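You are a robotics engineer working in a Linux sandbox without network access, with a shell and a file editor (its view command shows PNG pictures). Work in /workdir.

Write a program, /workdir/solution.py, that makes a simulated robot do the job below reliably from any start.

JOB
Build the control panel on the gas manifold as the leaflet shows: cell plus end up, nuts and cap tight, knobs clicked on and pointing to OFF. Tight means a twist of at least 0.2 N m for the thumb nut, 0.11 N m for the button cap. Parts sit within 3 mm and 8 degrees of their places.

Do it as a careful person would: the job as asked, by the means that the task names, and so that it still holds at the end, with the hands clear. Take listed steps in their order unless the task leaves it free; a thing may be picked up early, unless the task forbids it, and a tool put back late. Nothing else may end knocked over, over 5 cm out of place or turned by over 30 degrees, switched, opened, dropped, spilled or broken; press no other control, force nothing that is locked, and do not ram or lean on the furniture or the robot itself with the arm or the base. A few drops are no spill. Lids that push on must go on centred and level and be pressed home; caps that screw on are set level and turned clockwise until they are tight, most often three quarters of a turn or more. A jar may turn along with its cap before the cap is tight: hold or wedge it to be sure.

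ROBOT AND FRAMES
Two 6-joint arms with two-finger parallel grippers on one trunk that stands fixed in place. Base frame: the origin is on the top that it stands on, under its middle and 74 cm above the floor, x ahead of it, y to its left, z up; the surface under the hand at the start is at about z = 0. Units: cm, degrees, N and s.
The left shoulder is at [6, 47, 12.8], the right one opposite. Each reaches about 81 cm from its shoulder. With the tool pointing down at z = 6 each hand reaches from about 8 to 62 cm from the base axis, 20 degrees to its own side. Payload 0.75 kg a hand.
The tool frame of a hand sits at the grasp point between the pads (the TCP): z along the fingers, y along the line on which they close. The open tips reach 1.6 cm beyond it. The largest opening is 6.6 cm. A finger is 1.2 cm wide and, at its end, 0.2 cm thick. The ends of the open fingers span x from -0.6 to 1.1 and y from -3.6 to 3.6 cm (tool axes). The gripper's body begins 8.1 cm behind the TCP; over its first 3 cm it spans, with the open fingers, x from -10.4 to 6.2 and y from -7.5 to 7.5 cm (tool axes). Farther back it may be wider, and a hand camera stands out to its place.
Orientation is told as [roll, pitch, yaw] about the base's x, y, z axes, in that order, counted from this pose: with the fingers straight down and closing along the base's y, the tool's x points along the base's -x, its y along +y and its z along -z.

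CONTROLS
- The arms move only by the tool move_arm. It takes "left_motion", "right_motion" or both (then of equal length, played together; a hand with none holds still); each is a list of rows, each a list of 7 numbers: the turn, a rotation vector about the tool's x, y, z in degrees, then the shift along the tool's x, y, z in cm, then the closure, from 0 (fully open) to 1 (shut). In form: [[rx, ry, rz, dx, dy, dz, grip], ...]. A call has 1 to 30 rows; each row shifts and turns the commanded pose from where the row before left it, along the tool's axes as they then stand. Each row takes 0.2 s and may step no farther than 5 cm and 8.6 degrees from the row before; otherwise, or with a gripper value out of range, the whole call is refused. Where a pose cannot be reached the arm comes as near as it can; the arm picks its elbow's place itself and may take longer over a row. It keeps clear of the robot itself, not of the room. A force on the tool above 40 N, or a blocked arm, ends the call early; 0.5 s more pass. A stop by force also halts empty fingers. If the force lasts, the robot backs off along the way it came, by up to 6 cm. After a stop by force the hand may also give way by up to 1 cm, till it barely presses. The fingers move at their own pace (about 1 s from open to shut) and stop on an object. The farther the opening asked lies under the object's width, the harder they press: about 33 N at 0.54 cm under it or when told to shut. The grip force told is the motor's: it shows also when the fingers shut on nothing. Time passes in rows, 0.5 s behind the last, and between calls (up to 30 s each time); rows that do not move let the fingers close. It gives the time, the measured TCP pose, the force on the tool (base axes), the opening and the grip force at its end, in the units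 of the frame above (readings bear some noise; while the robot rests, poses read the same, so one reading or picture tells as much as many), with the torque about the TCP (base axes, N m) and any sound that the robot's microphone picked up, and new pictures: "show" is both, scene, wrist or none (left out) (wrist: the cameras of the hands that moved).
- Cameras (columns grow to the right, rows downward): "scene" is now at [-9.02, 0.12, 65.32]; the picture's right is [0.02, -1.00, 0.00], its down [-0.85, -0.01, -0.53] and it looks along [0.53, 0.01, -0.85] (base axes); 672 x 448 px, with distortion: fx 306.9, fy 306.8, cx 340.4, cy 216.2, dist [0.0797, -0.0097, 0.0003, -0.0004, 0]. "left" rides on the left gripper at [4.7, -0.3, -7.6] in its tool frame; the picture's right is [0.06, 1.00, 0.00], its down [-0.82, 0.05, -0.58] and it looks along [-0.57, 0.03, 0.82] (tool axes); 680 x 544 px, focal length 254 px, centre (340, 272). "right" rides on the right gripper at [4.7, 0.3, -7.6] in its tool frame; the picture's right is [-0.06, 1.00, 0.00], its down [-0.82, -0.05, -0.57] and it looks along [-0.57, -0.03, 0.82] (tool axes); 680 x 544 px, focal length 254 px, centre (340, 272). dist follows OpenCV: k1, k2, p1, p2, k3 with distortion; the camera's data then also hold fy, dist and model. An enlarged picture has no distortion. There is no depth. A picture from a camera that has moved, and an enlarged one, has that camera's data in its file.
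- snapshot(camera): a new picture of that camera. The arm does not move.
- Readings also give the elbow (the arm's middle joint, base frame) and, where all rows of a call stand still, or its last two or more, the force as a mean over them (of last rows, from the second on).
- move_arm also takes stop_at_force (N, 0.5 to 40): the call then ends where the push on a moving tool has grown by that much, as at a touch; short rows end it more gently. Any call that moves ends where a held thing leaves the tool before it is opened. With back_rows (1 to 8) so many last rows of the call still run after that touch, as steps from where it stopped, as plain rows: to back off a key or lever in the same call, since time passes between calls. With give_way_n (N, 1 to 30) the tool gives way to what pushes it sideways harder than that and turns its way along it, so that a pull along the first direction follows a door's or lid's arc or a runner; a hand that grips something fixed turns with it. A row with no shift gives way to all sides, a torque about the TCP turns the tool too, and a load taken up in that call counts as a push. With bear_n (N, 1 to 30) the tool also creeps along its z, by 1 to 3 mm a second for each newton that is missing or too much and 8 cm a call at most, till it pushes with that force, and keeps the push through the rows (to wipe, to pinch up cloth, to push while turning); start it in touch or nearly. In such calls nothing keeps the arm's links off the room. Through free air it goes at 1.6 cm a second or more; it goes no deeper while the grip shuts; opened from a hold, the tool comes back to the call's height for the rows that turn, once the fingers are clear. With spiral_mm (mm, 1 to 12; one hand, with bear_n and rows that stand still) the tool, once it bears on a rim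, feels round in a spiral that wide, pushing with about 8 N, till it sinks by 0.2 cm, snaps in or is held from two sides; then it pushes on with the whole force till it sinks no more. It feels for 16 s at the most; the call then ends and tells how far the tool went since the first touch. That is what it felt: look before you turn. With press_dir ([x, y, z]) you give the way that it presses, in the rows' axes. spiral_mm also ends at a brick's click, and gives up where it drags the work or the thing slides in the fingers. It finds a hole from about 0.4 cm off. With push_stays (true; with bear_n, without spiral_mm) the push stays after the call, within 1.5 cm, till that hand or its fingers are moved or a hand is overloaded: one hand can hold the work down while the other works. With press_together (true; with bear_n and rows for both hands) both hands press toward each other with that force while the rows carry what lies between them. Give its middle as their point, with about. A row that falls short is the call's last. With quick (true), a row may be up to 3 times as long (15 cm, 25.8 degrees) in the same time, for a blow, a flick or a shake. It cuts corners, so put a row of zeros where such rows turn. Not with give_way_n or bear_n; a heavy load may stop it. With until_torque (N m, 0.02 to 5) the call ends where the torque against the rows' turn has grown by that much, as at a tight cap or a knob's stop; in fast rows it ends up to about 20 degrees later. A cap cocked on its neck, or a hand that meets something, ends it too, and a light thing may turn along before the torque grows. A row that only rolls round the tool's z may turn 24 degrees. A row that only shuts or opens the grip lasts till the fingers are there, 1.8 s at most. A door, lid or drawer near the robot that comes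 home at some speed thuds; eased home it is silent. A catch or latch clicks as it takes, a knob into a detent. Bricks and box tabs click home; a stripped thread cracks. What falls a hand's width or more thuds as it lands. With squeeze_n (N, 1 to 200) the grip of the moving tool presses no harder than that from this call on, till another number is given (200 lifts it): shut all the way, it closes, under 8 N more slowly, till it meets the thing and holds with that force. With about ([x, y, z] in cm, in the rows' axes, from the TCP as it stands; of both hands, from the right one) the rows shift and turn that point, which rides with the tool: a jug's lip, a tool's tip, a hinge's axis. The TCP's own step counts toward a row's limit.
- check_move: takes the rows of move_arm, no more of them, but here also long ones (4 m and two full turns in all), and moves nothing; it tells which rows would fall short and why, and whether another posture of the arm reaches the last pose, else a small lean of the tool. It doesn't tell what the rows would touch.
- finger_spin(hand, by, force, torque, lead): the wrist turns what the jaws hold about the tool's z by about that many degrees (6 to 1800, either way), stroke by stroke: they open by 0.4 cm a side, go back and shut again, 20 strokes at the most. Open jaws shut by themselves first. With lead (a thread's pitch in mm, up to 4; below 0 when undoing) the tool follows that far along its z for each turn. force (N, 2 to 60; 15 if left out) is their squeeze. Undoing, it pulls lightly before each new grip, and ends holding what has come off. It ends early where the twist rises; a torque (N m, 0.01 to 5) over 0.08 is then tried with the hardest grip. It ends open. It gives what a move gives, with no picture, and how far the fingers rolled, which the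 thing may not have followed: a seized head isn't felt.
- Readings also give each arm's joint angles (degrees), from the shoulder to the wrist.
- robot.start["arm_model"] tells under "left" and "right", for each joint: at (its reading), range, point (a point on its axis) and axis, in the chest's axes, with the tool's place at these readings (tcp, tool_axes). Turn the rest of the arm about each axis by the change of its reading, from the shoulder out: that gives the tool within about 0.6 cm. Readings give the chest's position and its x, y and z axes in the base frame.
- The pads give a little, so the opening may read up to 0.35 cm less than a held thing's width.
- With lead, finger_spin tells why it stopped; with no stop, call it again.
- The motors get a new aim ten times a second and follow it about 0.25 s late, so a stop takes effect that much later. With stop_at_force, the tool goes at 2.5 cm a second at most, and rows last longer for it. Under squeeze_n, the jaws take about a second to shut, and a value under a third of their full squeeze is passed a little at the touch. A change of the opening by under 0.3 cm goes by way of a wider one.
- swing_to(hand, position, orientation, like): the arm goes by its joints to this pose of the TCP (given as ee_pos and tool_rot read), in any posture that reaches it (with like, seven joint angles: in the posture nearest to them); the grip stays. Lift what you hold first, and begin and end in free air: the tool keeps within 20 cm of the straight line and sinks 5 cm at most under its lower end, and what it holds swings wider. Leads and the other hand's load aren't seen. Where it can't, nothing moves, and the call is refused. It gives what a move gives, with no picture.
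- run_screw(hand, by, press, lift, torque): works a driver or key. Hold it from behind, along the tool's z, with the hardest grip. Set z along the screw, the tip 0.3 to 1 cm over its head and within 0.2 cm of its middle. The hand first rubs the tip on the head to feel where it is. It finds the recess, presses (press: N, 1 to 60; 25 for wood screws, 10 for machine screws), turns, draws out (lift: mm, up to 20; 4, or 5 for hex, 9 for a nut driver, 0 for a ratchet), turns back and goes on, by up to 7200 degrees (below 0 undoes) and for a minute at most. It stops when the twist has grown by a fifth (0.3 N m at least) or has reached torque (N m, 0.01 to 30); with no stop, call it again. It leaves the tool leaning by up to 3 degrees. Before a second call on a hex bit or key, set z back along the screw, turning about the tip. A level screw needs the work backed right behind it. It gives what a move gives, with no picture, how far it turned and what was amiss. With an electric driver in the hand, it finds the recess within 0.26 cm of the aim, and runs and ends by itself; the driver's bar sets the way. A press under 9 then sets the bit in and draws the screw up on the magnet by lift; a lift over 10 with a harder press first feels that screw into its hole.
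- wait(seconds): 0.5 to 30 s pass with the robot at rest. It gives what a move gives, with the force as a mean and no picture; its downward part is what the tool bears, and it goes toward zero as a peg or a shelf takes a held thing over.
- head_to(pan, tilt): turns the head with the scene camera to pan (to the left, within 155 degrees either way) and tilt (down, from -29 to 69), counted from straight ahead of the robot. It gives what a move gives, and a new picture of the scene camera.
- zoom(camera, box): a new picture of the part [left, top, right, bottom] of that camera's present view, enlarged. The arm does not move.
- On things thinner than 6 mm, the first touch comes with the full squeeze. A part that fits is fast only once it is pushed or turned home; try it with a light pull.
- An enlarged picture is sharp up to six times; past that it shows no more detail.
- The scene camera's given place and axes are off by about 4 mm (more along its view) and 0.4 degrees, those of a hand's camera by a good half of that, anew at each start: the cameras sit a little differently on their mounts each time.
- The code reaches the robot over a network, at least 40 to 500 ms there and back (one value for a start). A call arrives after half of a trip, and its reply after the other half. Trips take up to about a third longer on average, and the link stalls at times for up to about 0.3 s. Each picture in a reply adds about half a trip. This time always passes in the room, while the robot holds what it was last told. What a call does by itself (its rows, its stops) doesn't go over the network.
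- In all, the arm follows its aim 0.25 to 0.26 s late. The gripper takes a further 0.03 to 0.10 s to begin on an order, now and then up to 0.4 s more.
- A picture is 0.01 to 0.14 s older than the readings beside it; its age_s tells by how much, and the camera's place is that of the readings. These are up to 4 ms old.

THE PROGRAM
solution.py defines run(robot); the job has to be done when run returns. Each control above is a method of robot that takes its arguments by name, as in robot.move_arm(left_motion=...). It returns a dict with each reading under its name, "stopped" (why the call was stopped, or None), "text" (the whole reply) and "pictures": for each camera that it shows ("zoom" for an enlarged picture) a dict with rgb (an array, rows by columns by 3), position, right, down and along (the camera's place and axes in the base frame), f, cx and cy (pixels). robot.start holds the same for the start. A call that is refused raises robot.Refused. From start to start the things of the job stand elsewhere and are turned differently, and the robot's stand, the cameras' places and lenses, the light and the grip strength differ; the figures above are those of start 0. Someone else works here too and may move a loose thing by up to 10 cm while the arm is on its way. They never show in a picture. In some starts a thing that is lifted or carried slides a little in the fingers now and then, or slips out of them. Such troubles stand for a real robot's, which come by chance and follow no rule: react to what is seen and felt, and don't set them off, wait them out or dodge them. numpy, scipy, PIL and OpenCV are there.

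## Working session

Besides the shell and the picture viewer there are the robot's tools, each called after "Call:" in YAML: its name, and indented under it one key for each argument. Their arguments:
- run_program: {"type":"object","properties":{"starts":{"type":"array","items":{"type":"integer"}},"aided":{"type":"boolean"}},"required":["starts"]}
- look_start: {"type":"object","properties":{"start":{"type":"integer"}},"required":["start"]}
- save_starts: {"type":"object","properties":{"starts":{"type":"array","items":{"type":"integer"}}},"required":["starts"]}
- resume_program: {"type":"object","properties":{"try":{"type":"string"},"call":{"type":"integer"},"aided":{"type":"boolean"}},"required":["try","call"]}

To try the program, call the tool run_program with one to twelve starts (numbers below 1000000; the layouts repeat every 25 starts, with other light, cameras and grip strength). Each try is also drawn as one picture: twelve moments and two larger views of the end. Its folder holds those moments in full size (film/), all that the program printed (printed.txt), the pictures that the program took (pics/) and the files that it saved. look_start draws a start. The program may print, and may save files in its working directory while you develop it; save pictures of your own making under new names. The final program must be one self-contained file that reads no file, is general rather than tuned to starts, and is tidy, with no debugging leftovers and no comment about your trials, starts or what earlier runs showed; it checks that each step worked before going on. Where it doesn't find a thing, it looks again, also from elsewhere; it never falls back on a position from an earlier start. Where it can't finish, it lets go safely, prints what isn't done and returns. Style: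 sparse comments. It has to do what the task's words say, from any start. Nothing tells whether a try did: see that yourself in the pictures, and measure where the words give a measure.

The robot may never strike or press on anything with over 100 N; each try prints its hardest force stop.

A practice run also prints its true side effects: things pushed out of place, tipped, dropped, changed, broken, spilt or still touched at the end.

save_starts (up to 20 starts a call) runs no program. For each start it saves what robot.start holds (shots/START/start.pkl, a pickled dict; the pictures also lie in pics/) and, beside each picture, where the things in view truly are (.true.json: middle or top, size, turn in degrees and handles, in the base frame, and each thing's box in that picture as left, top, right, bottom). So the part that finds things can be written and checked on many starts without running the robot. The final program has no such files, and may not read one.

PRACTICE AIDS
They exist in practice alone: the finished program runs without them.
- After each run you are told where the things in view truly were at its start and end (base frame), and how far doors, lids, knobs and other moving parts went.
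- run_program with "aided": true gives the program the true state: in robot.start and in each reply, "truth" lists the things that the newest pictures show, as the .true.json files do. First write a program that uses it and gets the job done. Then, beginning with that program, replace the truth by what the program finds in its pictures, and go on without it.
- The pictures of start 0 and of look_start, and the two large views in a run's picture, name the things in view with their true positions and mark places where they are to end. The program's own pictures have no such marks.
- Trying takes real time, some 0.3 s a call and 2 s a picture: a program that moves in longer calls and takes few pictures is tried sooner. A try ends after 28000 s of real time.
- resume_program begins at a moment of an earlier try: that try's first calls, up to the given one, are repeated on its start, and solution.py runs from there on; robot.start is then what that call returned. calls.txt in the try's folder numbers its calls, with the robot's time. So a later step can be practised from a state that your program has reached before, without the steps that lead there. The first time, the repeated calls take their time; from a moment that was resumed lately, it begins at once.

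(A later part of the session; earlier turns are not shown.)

```bash
cd /workdir/runs; for s in 0 1 2 3 4 5 6 7 8 9 10 11; do echo "== $s"; grep -E "TROUBLE|wrench" 020_start$s/log.txt | cut -c1-150 | head -30; done
```

```text
== 0
 679.8     wrench 39 0.43 []
 815.5     wrench 75 0.06 []
 933.9     wrench 45 0.43 []
 956.2     TROUBLE the thumb nut is not in its place
1002.3     TROUBLE stopped in row 6 (left hand): the held thing left the tool; the commanded pose is now the measured one
1025.5     TROUBLE the thumb nut is not where it was
1283.1     wrench 6 0.43 []
1386.1     TROUBLE the grip missed the dial ring
1872.6     TROUBLE stopped in row 5 (right hand): the force on the tool changed by as much as was asked; the commanded pose now lies on the row's line
1998.8     TROUBLE the cell is not in its place
2258.2     TROUBLE no cell is in sight
2502.7     TROUBLE no cell is in sight
2750.5     TROUBLE no cell is in sight
3000.2     TROUBLE no cell is in sight
3247.2     TROUBLE no cell is in sight
3498.6     TROUBLE no cell is in sight
3751.1     TROUBLE no cell is in sight
== 1
 546.9     wrench 66 0.45 []
 624.9     TROUBLE the thumb nut does not get tight
== 2
 525.5     wrench 39 0.42 []
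 705.7     wrench 63 0.44 []
1148.5     TROUBLE the cell is not in its place
1369.7     TROUBLE no cell is in sight
1582.4     TROUBLE no cell is in sight
1793.1     TROUBLE no cell is in sight
2002.3     TROUBLE no cell is in sight
2216.0     TROUBLE no cell is in sight
2421.1     TROUBLE no cell is in sight
2623.9     TROUBLE no cell is in sight
2828.3     TROUBLE no cell is in sight
== 3
 563.9     wrench 33 0.43 []
 805.4     wrench 39 0.43 []
 913.0     TROUBLE left hand out of reach, approached as far as the arm can
1346.7     TROUBLE the cell is not in its place
1558.9     TROUBLE no cell is in sight
1766.9     TROUBLE no cell is in sight
1975.2     TROUBLE no cell is in sight
2187.3     TROUBLE no cell is in sight
2391.0     TROUBLE no cell is in sight
2594.3     TROUBLE no cell is in sight
2797.9     TROUBLE no cell is in sight
3004.0     TROUBLE no cell is in sight
== 4
 536.9     wrench 24 0.43 []
 642.9     TROUBLE stopped in row 2 (left hand): the arm was blocked (hand on something outside); the commanded pose is now the measured one
 773.1     wrench 54 0.49 []
1278.4     TROUBLE the cell is not in its place
1526.3     TROUBLE no cell is in sight
1765.7     TROUBLE no cell is in sight
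1999.7     TROUBLE no cell is in sight
2233.7     TROUBLE no cell is in sight
2460.3     TROUBLE no cell is in sight
2734.4     TROUBLE no cell is in sight
3011.1     TROUBLE no cell is in sight
3272.6     TROUBLE no cell is in sight
== 5
 503.2     wrench 45 0.43 []
 690.1     wrench 48 0.44 []
 851.7     TROUBLE stopped in row 1 (left hand): the force on the tool changed by as much as was asked; the commanded pose now lies on the row's line,
1396.2     wrench 75 0.05 []
1426.0     wrench 75 0.05 []
1453.5     wrench 75 0.06 []
1467.3     wrench 15 0.56 []
== 6
 519.0     TROUBLE the valve did not stay where it was put
 940.1     wrench 75 0.39 []
1151.0     wrench 75 0.4 []
1172.6     TROUBLE the thumb nut is not in its place
1210.3     TROUBLE stopped in row 4 (left hand): the held thing left the tool; the commanded pose is now the measured one
1280.3     wrench 33 0.5 []
1302.8     TROUBLE the thumb nut is not in its place
1341.7     TROUBLE stopped in row 4 (left hand): the held thing left the tool; the commanded pose is now the measured one
1426.7     wrench 75 0.4 []
1533.3     TROUBLE left hand out of reach, approached as far as the arm can
1623.6     TROUBLE stopped in row 8 (left hand): the force on the tool passed its limit at 40 N (the readings are from after the stop); the commanded 
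1954.9     TROUBLE the cell is not in its place
2172.9     TROUBLE no cell is in sight
2374.6     TROUBLE no cell is in sight
2578.3     TROUBLE no cell is in sight
2781.7     TROUBLE no cell is in sight
2987.1     TROUBLE no cell is in sight
3190.3     TROUBLE no cell is in sight
3397.5     TROUBLE no cell is in sight
3606.4     TROUBLE no cell is in sight
== 7
 605.7     wrench 36 0.44 []
 800.8     wrench 45 0.49 []
 977.5     TROUBLE stopped in row 3 (left hand): the force on the tool changed by as much as was asked; the commanded pose now lies on the row's line,
1020.4     TROUBLE stopped in row 7 (left hand): the force on the tool passed its limit at 40 N (the readings are from after the stop); the commanded 
1138.4     TROUBLE the knob does not sit well in the hand
1155.7     TROUBLE setting down the knob did not stay where it was put
1204.5     TROUBLE the knob is not where it was
1286.4     TROUBLE the knob does not sit well in the hand
1347.9     TROUBLE the knob does not sit well in the hand
1402.5     TROUBLE the knob has slid in the hand
1462.6     TROUBLE the knob does not sit well in the hand
1708.2     TROUBLE the knob is not where it was
1944.7     TROUBLE the cell is not in its place
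2221.3     TROUBLE no cell is in sight
2451.4     TROUBLE no cell is in sight
2682.5     TROUBLE no cell is in sight
2951.2     TROUBLE no cell is in sight
3182.0     TROUBLE no cell is in sight
3417.9     TROUBLE no cell is in sight
3654.3     TROUBLE no cell is in sight
3929.1     TROUBLE no cell is in sight
== 8
 406.8     TROUBLE stopped in row 10 (left hand): the held thing left the tool; the commanded pose is now the measured one
 665.5     wrench 30 0.46 []
 818.6     wrench 30 0.48 []
 889.7     TROUBLE the dial ring is not where it was
 958.0     TROUBLE the dial ring is not where it was
1487.2     TROUBLE the cell is not in its place
1727.2     TROUBLE no cell is in sight
1996.8     TROUBLE no cell is in sight
2249.4     TROUBLE no cell is in sight
2492.9     TROUBLE no cell is in sight
2733.5     TROUBLE no cell is in sight
2995.1     TROUBLE no cell is in sight
3237.6     TROUBLE no cell is in sight
3430.9     TROUBLE no cell is in sight
== 9
 213.0     TROUBLE the valve does not sit well in the hand
 600.9     wrench 36 0.42 []
 758.7     wrench 27 0.44 []
 778.1     TROUBLE the thumb nut is not in its place
 817.0     TROUBLE stopped in row 5 (left hand): the held thing left the tool; the commanded pose is now the measured one
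 931.8     TROUBLE stopped in row 5 (left hand): the held thing left the tool; the commanded pose is now the measured one
1069.8     wrench 30 0.48 []
1089.3     TROUBLE the thumb nut is not in its place
1130.9     TROUBLE stopped in row 6 (left hand): the held thing left the tool; the commanded pose is now the measured one
1191.6     TROUBLE stopped in row 4 (left hand): the held thing left the tool; the commanded pose is now the measured one
1255.7     wrench 27 0.43 []
1450.3     TROUBLE stopped in row 25 (left hand): the force on the tool passed its limit at 43 N (the readings are from after the stop); the commanded
1498.8     TROUBLE the dial ring is not where it was
1616.4     TROUBLE the knob is not where it was
1825.5     TROUBLE no knob can be taken
1836.0     TROUBLE no knob can be taken
1836.0     TROUBLE no knob can be taken
1836.0     TROUBLE no knob can be taken
1836.0     TROUBLE no knob can be taken
1836.0     TROUBLE no knob can be taken
1836.0     TROUBLE no knob can be taken
1836.0     TROUBLE no knob can be taken
1836.0     TROUBLE no knob can be taken
== 10
 153.0     TROUBLE the dial ring did not stay where it was put
 641.1     wrench 27 0.44 []
 846.7     wrench 45 0.44 []
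 920.2     TROUBLE left hand out of reach, approached as far as the arm can
1386.5     TROUBLE the cell is not in its place
1679.0     TROUBLE no cell is in sight
1966.2     TROUBLE no cell is in sight
2251.7     TROUBLE no cell is in sight
2530.4     TROUBLE no cell is in sight
2785.6     TROUBLE no cell is in sight
3056.5     TROUBLE no cell is in sight
3330.2     TROUBLE no cell is in sight
3593.3     TROUBLE no cell is in sight
== 11
 539.2     wrench 24 0.45 []
 753.0     wrench 30 0.44 []
 933.3     TROUBLE the dial ring does not sit well in the hand
1047.4     TROUBLE stopped in row 2 (left hand): the force on the tool passed its limit at 49 N (the readings are from after the stop); the commanded 
1512.2     wrench 21 0.33 []
```

```bash
cd /workdir/runs; for s in 0 2 3 4 5 6 7 8 10 11; do echo "== $s"; grep -E "inserted cell|fitted cell" 020_start$s/log.txt | cut -c1-150 | head -5; done; grep -n -A28 "PLAN cell" 020_start2/log.txt | cut -c1-170 | head -60
```

```text
== 0
1944.5     inserted cell [ 0.19  0.29  4.11  1.91 -2.02 -0.17] []
1975.0     inserted cell [-0.07  0.05  1.04  0.38 -1.06 -2.2 ] []
1980.2 #206 fitted cell 0.78 [ 0.   -0.02  0.53  0.7  -0.89  0.04]
== 2
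1126.0     inserted cell [-0.04 -0.06  1.23 -0.54 -0.42  0.15] []
1130.8 #146 fitted cell 0.83 [-0.03  0.04  0.47  0.88 -0.54 -0.  ]
== 3
1323.7     inserted cell [-0.06 -0.11  1.13 -1.09  0.66  0.02] []
1328.1 #168 fitted cell 0.85 [-0.06 -0.03  0.52  1.49 -0.82 -0.17]
== 4
1197.5     inserted cell [ 0.26  0.29  3.01  0.79 -1.46 -0.44] []
1228.2     inserted cell [ 0.28  0.4   4.25  0.78 -0.29  0.74] []
1257.1     inserted cell [-0.   -0.06  1.26  0.22 -0.65  0.06] []
1261.1 #177 fitted cell 0.75 [-0.03 -0.03  0.41  1.17 -0.56 -0.08]
== 5
1236.7     inserted cell [-0.01  0.73  4.49  1.39  0.87 -1.33] []
1263.6     inserted cell [-0.02 -0.03  1.26  0.36 -1.83 -0.47] []
1268.5 #166 fitted cell 0.82 [-0.01 -0.01  0.32  0.61  0.23  0.05]
== 6
1934.6     inserted cell [ 0.01  0.08  0.55 -0.04 -0.27  0.15] []
1939.1 #227 fitted cell 0.82 [-0.04 -0.02  0.47  1.15 -0.82  0.02]
== 7
1921.8     inserted cell [-0.25 -0.1   1.24  0.22 -0.07 -0.31] []
1926.5 #228 fitted cell 0.78 [-0.1  -0.06  0.45  0.55 -0.47  0.06]
== 8
1405.0     inserted cell [-0.06 -0.07  4.28  0.25 -0.79 -0.03] []
1440.2     inserted cell [ 0.18  0.18  2.64  0.21 -0.63 -0.3 ] []
1467.2     inserted cell [-0.04  0.01  1.06  0.38 -0.14  0.14] []
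1471.7 #170 fitted cell 0.79 [ 0.02 -0.01  0.46  0.92 -0.53  0.01]
== 10
1364.0     inserted cell [-0.02 -0.05  1.35  0.08 -0.04 -0.01] []
1369.7 #161 fitted cell 0.76 [-0.02  0.04  0.45  1.05 -0.67  0.17]
== 11
1335.0     inserted cell [ 0.21  0.48  4.15  1.18 -0.58  0.98] []
1367.3     inserted cell [-0.18 -0.25  2.51 -5.39  2.4   0.41] []
1393.8     inserted cell [ 0.01  0.02  0.89  0.38 -0.95 -0.56] []
1398.1 #177 fitted cell 0.83 [-0.01  0.03  0.23  0.68  0.1   0.16]
249:1086.1     PLAN cell right [ 32.67 -28.51   2.5 ] 1.0 -> None cost 0.1 width 1.42 lean 0
250-1089.4 #138 look cell 1.38 [-0.19  0.43  0.01  0.    0.    0.01]
251-1093.4 #139 look cell 1.52 [-0.04 -0.05 -0.07  0.    0.    0.  ]
252-1096.9     grip [-0.08 -0.05 -0.13] 1.27 24.9 [0.  0.7 4.4]
253-1098.4 #140 hand 0.94 [ 0.02 -0.03  0.    0.52 -0.46  0.04] 1.27
254-1102.7 #141 hand 0.91 [ 0.    0.   -0.   -0.06 -0.02 -0.  ] 1.27
255-1102.7 #142 site 0.59 [ 0.05  0.06 -0.03  0.01 -0.01 -0.1 ]
256-1106.7 #143 hand 0.93 [ 0.03 -0.    0.01  0.    0.4  -0.  ] 1.27
257-1126.0     lowered [-0.05 -0.09  1.26 -0.7  -0.42  0.15] [0.4 0.2 0.3] 16
258-1126.0 #144 hand 0.87 [-0.02  0.    0.03 -0.08 -0.14  0.  ] 1.27
259-1126.0     inserted cell [-0.04 -0.06  1.23 -0.54 -0.42  0.15] []
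260-1126.0 #145 hand 0.87 [-0.    0.    0.   -0.03 -0.    0.  ] 1.27
261-1130.8 #146 fitted cell 0.83 [-0.03  0.04  0.47  0.88 -0.54 -0.  ]
262-1148.5 #147 locate cell 0.0 [ 26.28 -13.49   0.58] [-0.79  0.03 -0.61] -1.35
263-1148.5 #148 locate cell 0.0 [ 26.28 -13.49   0.58] [-0.79  0.03 -0.61] -1.35
264-1148.5 #149 locate cell 0.0 [ 26.28 -13.49   0.58] [-0.79  0.03 -0.61] -1.35
265-1148.5     TROUBLE the cell is not in its place
266-   LOOSE [('cap', 37, -15, 1.8)]
267-1160.4 #150 scene
268-1187.5 #151 locate cell 0.0 [ 35.66 -20.58   8.9 ] [-0.52 -0.01  0.85] 6.51
269-1187.5 #152 locate cell 0.0 [ 35.66 -20.58   8.9 ] [-0.52 -0.01  0.85] 6.51
270-1187.5 #153 locate cell 0.0 [ 35.66 -20.58   8.9 ] [-0.52 -0.01  0.85] 6.51
271-1256.3 #154 locate cell 0.0 [ 27.12 -14.64   5.11] [-0.97  0.02  0.26] 3.87
272-1256.3 #155 locate cell 0.0 [ 27.12 -14.64   5.11] [-0.97  0.02  0.26] 3.87
273-1256.3 #156 locate cell 0.0 [ 27.12 -14.64   5.11] [-0.97  0.02  0.26] 3.87
274-1278.7 #157 locate cell 0.62 [30.18 -8.72  7.8 ] [ 0.01 -0.09 -1.  ] 5.31
275-1278.7 #158 locate cell 0.62 [30.18 -8.72  7.8 ] [ 0.01 -0.09 -1.  ] 5.31
276-1278.7 #159 locate cell 0.62 [30.18 -8.72  7.8 ] [ 0.01 -0.09 -1.  ] 5.31
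277-1303.7 #160 locate cell 0.0 [34.23 -0.48  4.41] [-0.6  -0.02  0.8 ] 2.12
```

```bash
cd /workdir/runs; awk '$1+0>690 && $1+0<1300' 020_start0/log.txt | cut -c1-190 | head -120
```

```text
 693.6 #066 look thumb nut 1.93 [-0.08  0.01 -0.02 -0.    0.   -0.  ]
 697.9     grip [-0.04 -0.01 -0.05] 2.29 33.2 [ 0.7 -0.6  3.7]
 699.6 #067 hand 0.99 [-0.1   0.    0.13  0.1   2.32 -0.03] 2.29
 705.9 #068 hand 1.0 [-0.03 -0.    0.06  0.09  0.28 -0.03] 2.29
 714.6     lowered [ 0.16 -0.12  0.1   1.78 -0.37  0.57] [ 2.5 11.5 12.7] 1
 719.3 #069 look thumb nut 1.9 [ -0.09  -0.16   0.16  -0.     0.   -60.03]
 726.5     PLAN thumb nut left [16.77 -1.58  1.01] 1.0 -> None cost 0.1 width 2.5 lean 0
 731.9 #070 look thumb nut 1.88 [ 0.11  0.09  0.15  0.   -0.    0.93]
 736.0 #071 look thumb nut 1.93 [-0.06  0.1   0.08  0.   -0.    0.  ]
 743.9     grip [ 0.02 -0.01 -0.35] 2.29 32.7 [ 1.4 -4.2  1.5]
 745.6 #072 hand 1.0 [-0.48 -0.02  0.14 -0.11  2.21  0.03] 2.29
 752.8 #073 hand 0.99 [-0.05 -0.    0.09  0.28  0.51 -0.11] 2.29
 752.8 #074 site 0.78 [ 0.09  0.08  0.04  0.07  0.   -0.37]
 756.8 #075 hand 1.0 [-0.01 -0.    0.02  0.09  0.09 -0.03] 2.29
 765.2     lowered [ 0.01 -0.03  1.48 -1.42 -0.56 -0.27] [ 1.2 -0.5  7.8] 4
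 765.2 #076 hand 1.0 [-0.    0.    0.    0.01 -0.09 -0.01] 2.29
 774.5     lowered [-0.06 -0.19  0.66 -1.63 -1.25 -0.3 ] [-0.9  0.1  7.4] 1
 774.5     inserted thumb nut [-0.06 -0.19  0.66 -1.63 -1.25 -0.3 ] []
 774.5 #077 hand 0.98 [ 0.03 -0.01 -0.03 -0.33  0.78  0.15] 2.31
 778.1     stroke 0 -78 -0.04 True [-0.59 -0.48  1.58] 2.31
 815.5     wrench 75 0.06 []
 818.3     stroke 1 148 0.06 False [ 0.07 -0.11  1.31] 2.29
 831.8     stroke 2 149 0.04 False [-0.08 -0.11  1.05] 2.5
 847.4     stroke 3 149 0.06 False [-0.06 -0.12  1.33] 2.35
 859.2     stroke 4 149 0.05 False [-0.14 -0.11  1.16] 2.44
 872.1     stroke 5 148 0.05 False [-0.05 -0.09  1.04] 2.5
 883.9     stroke 6 149 0.04 False [-0.04 -0.09  1.  ] 2.35
 901.0     stroke 7 149 -0.01 False [-0.11 -0.12  1.42] 2.5
 911.9     stroke 8 2 -0.13 True [ 0.12 -0.26  1.31] 2.35
 933.9     wrench 45 0.43 []
 938.6 #078 fitted thumb nut 1.0 [-0.16 -0.06  0.39  0.09 -0.19 -0.01]
 956.2 #079 locate thumb nut 1.58 [39.93 18.94  6.78] [ 0.   -0.06 -1.  ] 5.89
 956.2 #080 locate thumb nut 1.58 [39.93 18.94  6.78] [ 0.   -0.06 -1.  ] 5.89
 956.2 #081 locate thumb nut 1.58 [39.93 18.94  6.78] [ 0.   -0.06 -1.  ] 5.89
 956.2     TROUBLE the thumb nut is not in its place
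 969.4 #082 scene
 969.4     PLAN thumb nut left [39.93 18.94  6.78] -1.0 -> (array([27.7 , 22.75,  1.24]), np.float64(0.0)) cost 15.7 width 2.5 lean 45
 985.3 #083 look thumb nut 1.38 [ 0.03  0.11  0.07 -0.    0.   -1.36]
 989.1 #084 look thumb nut 1.36 [ 0.04  0.02  0.05  0.    0.   -1.75]
 997.3     grip [ 0.21  0.   -0.21] 2.5 33.3 [ 0.5 -0.6  0.4]
 999.0 #085 hand 0.64 [-0.23  0.    0.36  0.08  6.98  0.69] 2.49
1002.3     TROUBLE stopped in row 6 (left hand): the held thing left the tool; the commanded pose is now the measured one
1010.2 #086 scene
1010.2     PLAN thumb nut right [ 45.17 -20.67   1.24] 0.0 -> (array([15.84,  0.43,  1.24]), np.float64(0.0)) cost 13.3 width 2.5 lean 0
1025.5 #087 look thumb nut -0.0 [ 0.58  2.24  0.03  0.   -0.   94.22]
1025.5     TROUBLE the thumb nut is not where it was
1034.8 #088 scene
1066.2 #089 locate thumb nut 1.91 [ 40.44 -18.47   6.09] [-0.03  0.03  1.  ] 5.21
1066.2 #090 locate thumb nut 1.91 [ 40.44 -18.47   6.09] [-0.03  0.03  1.  ] 5.21
1066.2 #091 locate thumb nut 1.91 [ 40.44 -18.47   6.09] [-0.03  0.03  1.  ] 5.21
1142.5 #092 locate thumb nut 1.96 [ 40.4  -18.4    6.12] [ 0.02 -0.02  1.  ] 5.25
1142.5 #093 locate thumb nut 1.96 [ 40.4  -18.4    6.12] [ 0.02 -0.02  1.  ] 5.25
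1142.5 #094 locate thumb nut 1.96 [ 40.4  -18.4    6.12] [ 0.02 -0.02  1.  ] 5.25
1165.4 #095 locate thumb nut 0.0 [ 38.07 -14.39   8.71] [-0.98 -0.03  0.21] 7.42
1165.4 #096 locate thumb nut 0.0 [ 38.07 -14.39   8.71] [-0.98 -0.03  0.21] 7.42
1165.4 #097 locate thumb nut 0.0 [ 38.07 -14.39   8.71] [-0.98 -0.03  0.21] 7.42
1185.2 #098 locate thumb nut 0.0 [43.95 -7.81  4.35] [-0.91 -0.03  0.41] 3.07
1185.2 #099 locate thumb nut 0.0 [43.95 -7.81  4.35] [-0.91 -0.03  0.41] 3.07
1185.2 #100 locate thumb nut 0.0 [43.95 -7.81  4.35] [-0.91 -0.03  0.41] 3.07
1210.7 #101 locate thumb nut 0.59 [42.8  -1.38  4.14] [-0.91 -0.16  0.37] 2.83
1210.7 #102 locate thumb nut 0.59 [42.8  -1.38  4.14] [-0.91 -0.16  0.37] 2.83
1210.7 #103 locate thumb nut 0.59 [42.8  -1.38  4.14] [-0.91 -0.16  0.37] 2.83
1231.6 #104 locate thumb nut 0.0 [37.88 15.3   7.76] [-0.76 -0.1  -0.64] 6.28
1231.6 #105 locate thumb nut 0.0 [37.88 15.3   7.76] [-0.76 -0.1  -0.64] 6.28
1231.6 #106 locate thumb nut 0.0 [37.88 15.3   7.76] [-0.76 -0.1  -0.64] 6.28
1254.9 #107 locate thumb nut 1.9 [39.95 18.89  6.36] [0.02 0.01 1.  ] 5.5
1254.9 #108 locate thumb nut 1.9 [39.95 18.89  6.36] [0.02 0.01 1.  ] 5.5
1254.9 #109 locate thumb nut 1.9 [39.95 18.89  6.36] [0.02 0.01 1.  ] 5.5
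1254.9     PLAN thumb nut left [39.95 18.89  6.36] 1.0 -> None cost 0.1 width 2.5 lean 1
1264.5 #110 look thumb nut 1.96 [-0.02  0.03  0.09  0.    0.    1.86]
1268.0 #111 look thumb nut 1.96 [-0.05  0.07  0.1   0.    0.    1.01]
1272.7     grip [-0.01 -0.01 -0.14] 2.33 32.4 [1.4 0.  7.3]
1272.7     lowered [ 0.    0.    0.32  0.22 -0.97 -0.  ] [1.4 0.  7.3] 0
1272.7 #112 hand 1.0 [ 0.05  0.01  0.16  0.23  2.75 -0.06] 2.33
1272.7     inserted thumb nut [-0.01  0.06  0.16  2.6   0.42  0.09] []
1272.7 #113 hand 1.0 [-0.02  0.    0.03  0.12 -0.03 -0.04] 2.33
1276.4     stroke 0 26 -0.25 True [-0.01  0.03  1.19] 2.31
1283.1     wrench 6 0.43 []
1287.7 #114 fitted thumb nut 1.0 [-0.07 -0.09  0.41 -0.31 -0.06  0.01]
```

```bash
cd /workdir/runs; for k in "thumb nut" "valve" "dial ring" "knob" "fascia" "button cap"; do echo "== $k"; grep -h "fitted $k" 020_start*/log.txt | sed 's/.*fitted //' | tr -d '[]' | awk -v n=$(echo $k | wc -w) '{printf "%s/%s/%.2f/%.1f ", $(n+1), $(n+4), sqrt($(n+2)^2+$(n+3)^2), sqrt($(n+5)^2+$(n+6)^2+$(n+7)^2)} END {print ""}'; done
```

```text
== thumb nut
1.0/0.17/0.10/0.1 1.0/0.39/0.17/0.2 1.0/0.41/0.11/0.3 1.0/0.14/0.04/0.3 1.0/0.22/0.10/0.1 1.0/0.34/0.15/0.3 1.0/0.11/0.02/0.1 1.0/0.27/0.26/0.3 1.0/0.18/0.06/0.2 1.0/0.34/0.22/0.5 1.0/0.16/0.06/0.1 1.0/0.29/0.22/0.2 0.99/0.16/0.12/0.2 0.99/0.39/0.01/0.4 1.0/0.16/0.04/0.1 1.0/0.4/0.06/0.3 1.0/0.23/0.05/0.3 1.0/0.41/0.07/0.2 1.0/0.4/0.04/0.2 1.0/0.29/0.14/0.5 1.0/0.12/0.10/0.3 1.0/0.4/0.07/0.5 1.0/0.32/0.13/0.3 1.0/0.15/0.07/0.2 1.0/0.13/0.11/0.2 1.0/0.41/0.10/0.3 1.0/0.4/0.16/0.2 1.0/0.44/0.06/0.3 
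== valve
0.94/-0.2/0.05/0.2 0.89/-0.14/0.09/0.3 0.93/0.05/0.04/0.8 0.83/0.04/0.11/0.3 0.95/-0.15/0.08/0.6 0.63/0.01/0.12/1.8 0.93/-0.02/0.09/0.9 0.93/-0.08/0.07/0.5 0.95/-0.12/0.07/0.3 0.91/-0.27/0.16/0.7 0.89/0.04/0.10/0.3 0.95/-0.09/0.06/0.4 0.95/-0.14/0.06/0.2 0.91/-0.02/0.06/0.5 0.79/-0./0.06/0.3 0.86/-0.08/0.03/0.3 0.86/0.03/0.09/0.4 0.87/-0.19/0.04/0.4 0.86/-0.05/0.06/0.3 0.88/0.07/0.10/0.8 0.87/-0.24/0.09/0.5 0.87/-0.2/0.06/0.4 0.87/0.05/0.10/0.3 0.96/-0.18/0.03/0.3 0.96/-0.15/0.10/0.4 0.87/-0.09/0.07/0.8 0.91/-0./0.02/0.3 0.91/-0.06/0.04/0.6 0.91/-0.07/0.09/0.3 0.92/-0.13/0.07/0.4 0.87/-0.23/0.05/0.2 0.86/0.03/0.03/0.3 0.88/-0.22/0.05/0.4 0.95/-0.09/0.06/0.6 0.88/0.16/0.06/0.4 0.9/-0.06/0.07/3.4 0.9/-0.22/0.03/0.3 0.94/-0.15/0.06/0.3 0.88/-0./0.04/0.2 0.8/-0.01/0.04/0.1 0.94/-0.04/0.07/0.8 0.87/-0.23/0.04/0.4 0.93/-0.03/0.07/1.0 0.93/-0.23/0.11/0.9 0.95/-0.21/0.11/0.9 0.92/-0.09/0.04/0.8 0.93/-0.05/0.08/0.3 0.96/-0.05/0.07/0.9 
== dial ring
0.92/-0.06/0.13/0.3 0.83/-0.07/0.13/0.3 0.84/-0.05/0.05/0.4 0.9/0.06/0.13/0.3 0.86/-0.09/0.10/0.6 0.94/-0.03/0.04/0.5 0.94/-0.05/0.10/0.5 0.96/-0.04/0.08/0.5 0.91/-0.08/0.22/0.6 0.9/-0.09/0.06/0.2 0.83/-0.09/0.12/0.5 0.92/-0.09/0.08/0.5 0.82/0.04/0.04/0.7 0.83/-0.13/0.08/0.5 0.79/-0.11/0.08/0.2 0.86/-0.11/0.06/0.3 0.86/-0.08/0.06/0.4 0.85/-0.1/0.09/0.4 0.78/-0.11/0.09/0.2 0.83/0.1/0.01/0.8 0.84/-0.1/0.08/0.4 0.9/0.02/0.06/0.7 0.83/-0.02/0.09/0.1 0.91/0.11/0.08/1.1 0.87/-0.05/0.12/0.2 0.86/0.07/0.16/0.9 0.85/-0.09/0.19/0.2 0.93/-0.05/0.08/0.6 0.86/-0.07/0.20/0.3 0.88/-0.06/0.08/0.3 0.81/-0.05/0.19/0.2 0.81/-0.11/0.10/0.2 0.92/-0.1/0.17/0.2 0.87/-0.08/0.15/0.4 0.78/-0.07/0.11/0.3 0.97/-0.26/0.05/0.4 0.86/-0.02/0.08/0.4 0.89/-0.08/0.11/0.5 0.87/-0./0.10/0.4 0.9/-0.07/0.15/0.3 0.9/-0.08/0.16/0.1 0.9/-0.06/0.17/0.3 0.78/-0.13/0.13/0.2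 0.93/-0.23/0.10/0.3 
== knob
0.91/-0.06/0.12/1.2 0.83/-0.06/0.11/3.8 0.73/0.07/0.10/0.7 0.92/0.04/0.06/1.0 0.86/0.08/0.07/2.2 0.82/0.07/0.10/1.3 0.91/0.12/0.13/2.3 0.9/-0.08/0.02/1.2 0.79/0.05/0.18/2.3 0.84/-0.02/0.17/1.8 0.86/-0.04/0.07/2.6 0.79/0.05/0.18/1.5 0.77/0.05/0.10/1.2 0.82/0.03/0.16/0.3 0.75/0.4/0.15/2.2 0.85/0.06/0.02/1.7 0.86/0.18/0.20/2.6 0.77/-0.02/0.10/1.3 0.8/0./0.15/1.3 0.89/0.05/0.01/1.4 0.9/0.02/0.07/0.9 0.91/-0./0.05/0.8 0.79/-0.11/0.08/1.4 0.95/-0.09/0.09/1.6 0.7/0.68/0.17/4.3 0.89/0.22/0.07/1.2 0.88/0.15/0.10/0.9 0.85/-0.02/0.09/1.0 0.89/-0.04/0.10/1.3 0.86/0.02/0.21/3.6 0.86/0.29/0.14/1.9 0.87/0.19/0.04/0.9 0.84/0.1/0.13/2.0 0.81/0.1/0.08/2.2 0.83/-0.08/0.08/1.6 0.79/0.33/0.14/1.7 0.8/0.15/0.18/2.8 0.97/0.09/0.06/1.2 0.87/0.03/0.04/1.5 0.89/0.2/0.09/1.6 0.9/-0.01/0.09/1.4 0.9/-0.02/0.05/1.2 0.76/0.35/0.04/1.3 
== fascia
0.98/-0.05/0.05/0.3 0.96/-0.02/0.03/0.3 0.97/-0./0.04/0.2 0.95/-0./0.14/0.2 0.99/-0.05/0.08/0.4 0.98/0.08/0.09/0.1 0.98/0.05/0.10/0.1 0.97/-0.07/0.06/0.5 0.99/-0.04/0.03/0.2 1.0/-0.13/0.14/0.4 0.99/-0.05/0.09/0.3 0.94/-0.12/0.12/0.3 
== button cap
0.96/-0.06/0.11/0.4 0.94/-0.14/0.09/0.4 
```

```bash
cd /workdir/runs; awk '$1+0>540 && $1+0<1300' 020_start1/log.txt | cut -c1-190 | head -70; tail -8 020_start1/log.txt | cut -c1-200
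```

```text
 546.9     wrench 66 0.45 []
 550.7 #064 fitted thumb nut 1.0 [ 0.03 -0.02  0.14 -0.23  0.21  0.  ]
 555.5     PLAN thumb nut left [ 12.75 -11.38   0.85] 1.0 -> None cost 1.1 width 2.5 lean 0
 561.2 #065 look thumb nut 1.74 [-0.21  0.3   0.11  0.    0.    1.99]
 566.0 #066 look thumb nut 1.93 [-0.05  0.1   0.2  -0.    0.   -0.01]
 573.1     grip [-0.02  0.07 -0.03] 2.48 32.7 [ 0.5 -5.3 -0.1]
 574.5 #067 hand 1.0 [-0.01  0.01  0.03 -0.13  2.8   0.04] 2.48
 582.5 #068 hand 1.0 [-0.01  0.    0.02 -0.14 -0.44  0.04] 2.48
 582.5 #069 site 0.78 [ 0.22  0.03  0.04 -0.06 -0.01 -0.28]
 585.4 #070 hand 1.0 [-0.02  0.01  0.02 -0.23 -0.21  0.06] 2.48
 590.6     lowered [ 0.19 -0.09  1.5  -0.36  0.12 -0.13] [-0.9  0.   8.1] 1
 590.6 #071 hand 1.0 [ 0.02  0.   -0.02 -0.05  0.16  0.01] 2.48
 603.0     lowered [-0.08 -0.27  1.02 -0.3   0.37 -0.53] [-11.6   8.    7.4] 5
 603.0     inserted thumb nut [-0.08 -0.27  1.02 -0.3   0.37 -0.53] []
 603.0 #072 hand 1.0 [-0.02  0.    0.01 -0.19 -0.08  0.05] 2.48
 608.5     stroke 0 150 0.01 False [ 0.17 -0.71  2.95] 2.48
 624.9     TROUBLE the thumb nut does not get tight
 633.1 #073 scene
 661.0 #074 locate thumb nut 1.89 [34.67 20.08  6.29] [-0.01 -0.01 -1.  ] 5.47
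 661.0 #075 locate thumb nut 1.89 [34.67 20.08  6.29] [-0.01 -0.01 -1.  ] 5.47
 661.0 #076 locate thumb nut 1.89 [34.67 20.08  6.29] [-0.01 -0.01 -1.  ] 5.47
 661.0     PLAN thumb nut left [34.67 20.08  6.29] -1.0 -> (array([ 25.1 , -12.85,   1.24]), np.float64(0.0)) cost 19.7 width 2.5 lean 52
 678.4 #077 look thumb nut 1.73 [-0.15  0.13  0.08  0.    0.   -2.71]
 681.4 #078 look thumb nut 1.7 [0.05 0.05 0.09 0.   0.   1.01]
 690.4     grip [-0.19  0.16  0.1 ] 2.3 33.0 [1.5 0.9 0.3]
 691.8 #079 hand 0.97 [ 0.1  -0.01  0.19  0.14 -6.29  1.66] 2.3
 699.6 #080 hand 0.99 [-0.02 -0.    0.06  0.   -0.46 -0.01] 2.3
 704.9     lowered [ 0.09 -0.18  0.21 -0.43 -0.42 -0.23] [-1.3  2.6  5.4] 4
 708.7 #081 look thumb nut 1.72 [-0.05 -0.16  0.12 -0.   -0.    0.09]
 716.9     PLAN thumb nut right [ 25.14 -14.04   1.37] 0.0 -> (array([ 25.84, -14.12,   1.24]), np.float64(0.0)) cost 13.0 width 2.5 lean 7
 721.6 #082 look thumb nut 1.73 [ 0.37 -0.11 -0.21  0.    0.    0.39]
 725.0 #083 look thumb nut 1.73 [-0.01 -0.07 -0.1   0.   -0.   -0.28]
 730.1     grip [-0.03  0.09 -0.14] 2.3 32.7 [-1.3  0.1  0.7]
 731.6 #084 hand 1.0 [-0.   -0.   -0.08  0.   -1.92  0.07] 2.3
 736.8 #085 hand 0.99 [ 0.02 -0.   -0.03 -0.   -0.07 -0.04] 2.3
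 742.1     lowered [ 0.    0.09 -0.16  0.14 -0.03 -0.31] [-1.5 -1.9  7.6] 4
 745.9 #086 look thumb nut 1.73 [ 0.01  0.05 -0.09 -0.   -0.   -0.83]
 745.9     PLAN thumb nut right [ 25.12 -13.55   1.16] -0.0 -> (array([ 25.83, -14.13,   1.24]), np.float64(-0.0)) cost 12.9 width 2.5 lean 0
 754.2 #087 look thumb nut 1.69 [-0.06 -0.    0.02  0.    0.    0.64]
 757.6 #088 look thumb nut 1.74 [-0.02 -0.05 -0.1   0.    0.    0.14]
 761.0     grip [ 0.01 -0.01 -0.08] 2.32 33.3 [ 0.4 -0.5  0.9]
 762.4 #089 hand 0.98 [ 0.02 -0.    0.07  0.   -0.93  0.24] 2.32
 764.6 #090 hand 0.98 [-0.   -0.    0.    0.    0.01 -0.04] 2.32
 769.9     lowered [-0.06  0.02 -0.22  0.17  0.01 -0.  ] [-0.2 -1.   6.4] 4
 773.9 #091 look thumb nut 1.72 [-0.18 -0.01 -0.11  0.    0.    0.36]
 773.9     PLAN thumb nut right [ 24.86 -13.69   1.13] 0.0 -> (array([ 25.83, -14.13,   1.24]), np.float64(0.0)) cost 12.9 width 2.5 lean 8
 782.3 #092 look thumb nut 1.72 [ 0.12  0.05  0.04 -0.   -0.   -0.02]
 786.0 #093 look thumb nut 1.74 [ 0.   -0.07 -0.1  -0.   -0.    0.08]
 790.3     grip [-0.02  0.07 -0.18] 2.32 32.8 [-1.  -0.9  0.3]
 791.7 #094 hand 0.97 [ 0.01  0.01 -0.02  0.   -0.57 -0.06] 2.32
 793.9 #095 hand 0.97 [ 0.    0.   -0.    0.   -0.04 -0.12] 2.32
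 799.2     lowered [ 0.02 -0.03 -0.2  -0.01  0.13  0.05] [-0.1 -1.8 10. ] 4
 803.0 #096 look thumb nut 1.74 [ 0.02 -0.04 -0.11 -0.   -0.    0.18]
 803.0     PLAN thumb nut right [ 25.14 -13.77   1.14] -0.0 -> (array([ 25.83, -14.13,   1.24]), np.float64(-0.0)) cost 12.9 width 2.5 lean 0
 807.0 #097 look thumb nut 1.73 [-0.04  0.04  0.06 -0.   -0.    0.06]
 810.8 #098 look thumb nut 1.73 [ 0.03 -0.01 -0.1  -0.   -0.    0.42]
 818.0     grip [-0.01  0.01 -0.15] 2.32 32.9 [-1.7 -0.7 -0.3]
 819.4 #099 hand 0.97 [ 0.05 -0.01  0.    0.   -0.74  0.02] 2.32
 821.6 #100 hand 0.98 [ 0.   -0.   -0.    0.   -0.04  0.08] 2.32
 828.1     lowered [ 0.09 -0.   -0.24  0.31  0.08 -0.12] [-1.3 -2.1 10.9] 5
 831.9 #101 look thumb nut 1.73 [ 0.03  0.12 -0.09 -0.   -0.    0.14]
 831.9     PLAN thumb nut right [ 25.21 -13.58   1.15] -0.0 -> (array([ 25.84, -14.13,   1.24]), np.float64(-0.0)) cost 12.9 width 2.5 lean 0
 835.7 #102 look thumb nut 1.73 [ 0.   -0.02  0.02  0.    0.    0.08]
 839.2 #103 look thumb nut 1.72 [-0.02 -0.01 -0.12 -0.   -0.    0.31]
 848.9     grip [ 0.   -0.02 -0.2 ] 2.3 32.9 [-0.4 -1.7  0.2]
 850.3 #104 hand 0.98 [ 0.01 -0.   -0.01  0.   -0.91  0.09] 2.3
 852.5 #105 hand 0.97 [-0.   -0.    0.   -0.    0.02  0.01] 2.3
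 859.0     lowered [ 0.06 -0.04 -0.21 -0.13  0.11 -0.31] [-2.2 -1.7 10.1] 5
 862.8 #106 look thumb nut 1.73 [-0.12  0.05 -0.09  0.    0.   -0.28]
 862.8     PLAN thumb nut right [ 25.04 -13.69   1.16] -0.0 -> (array([ 25.83, -14.13,   1.24]), np.float64(-0.0)) cost 13.0 width 2.5 lean 0
 909.8 #113 look thumb nut 1.72 [ 0.02 -0.01 -0.07 -0.   -0.    0.29]
 914.9     grip [-0.11 -0.02 -0.19] 2.3 32.8 [-0.7 -0.9  0.5]
 916.2 #114 hand 0.98 [ 0.04 -0.01  0.04  0.   -0.81  0.23] 2.3
 918.4 #115 hand 0.98 [-0.   -0.    0.   -0.    0.    0.09] 2.3
 924.0     lowered [-0.04 -0.09 -0.23 -0.2  -0.   -0.14] [-0.4 -0.4 10.1] 4
 927.8 #116 look thumb nut 1.73 [-0.01  0.03 -0.11 -0.   -0.   -0.07]
END ['knob', 'knob', 'knob', 'knob', 'button cap', 'cell', 'dial ring', 'dial ring', 'dial ring', 'dial ring', 'thumb nut']
 936.0 #117 end
```

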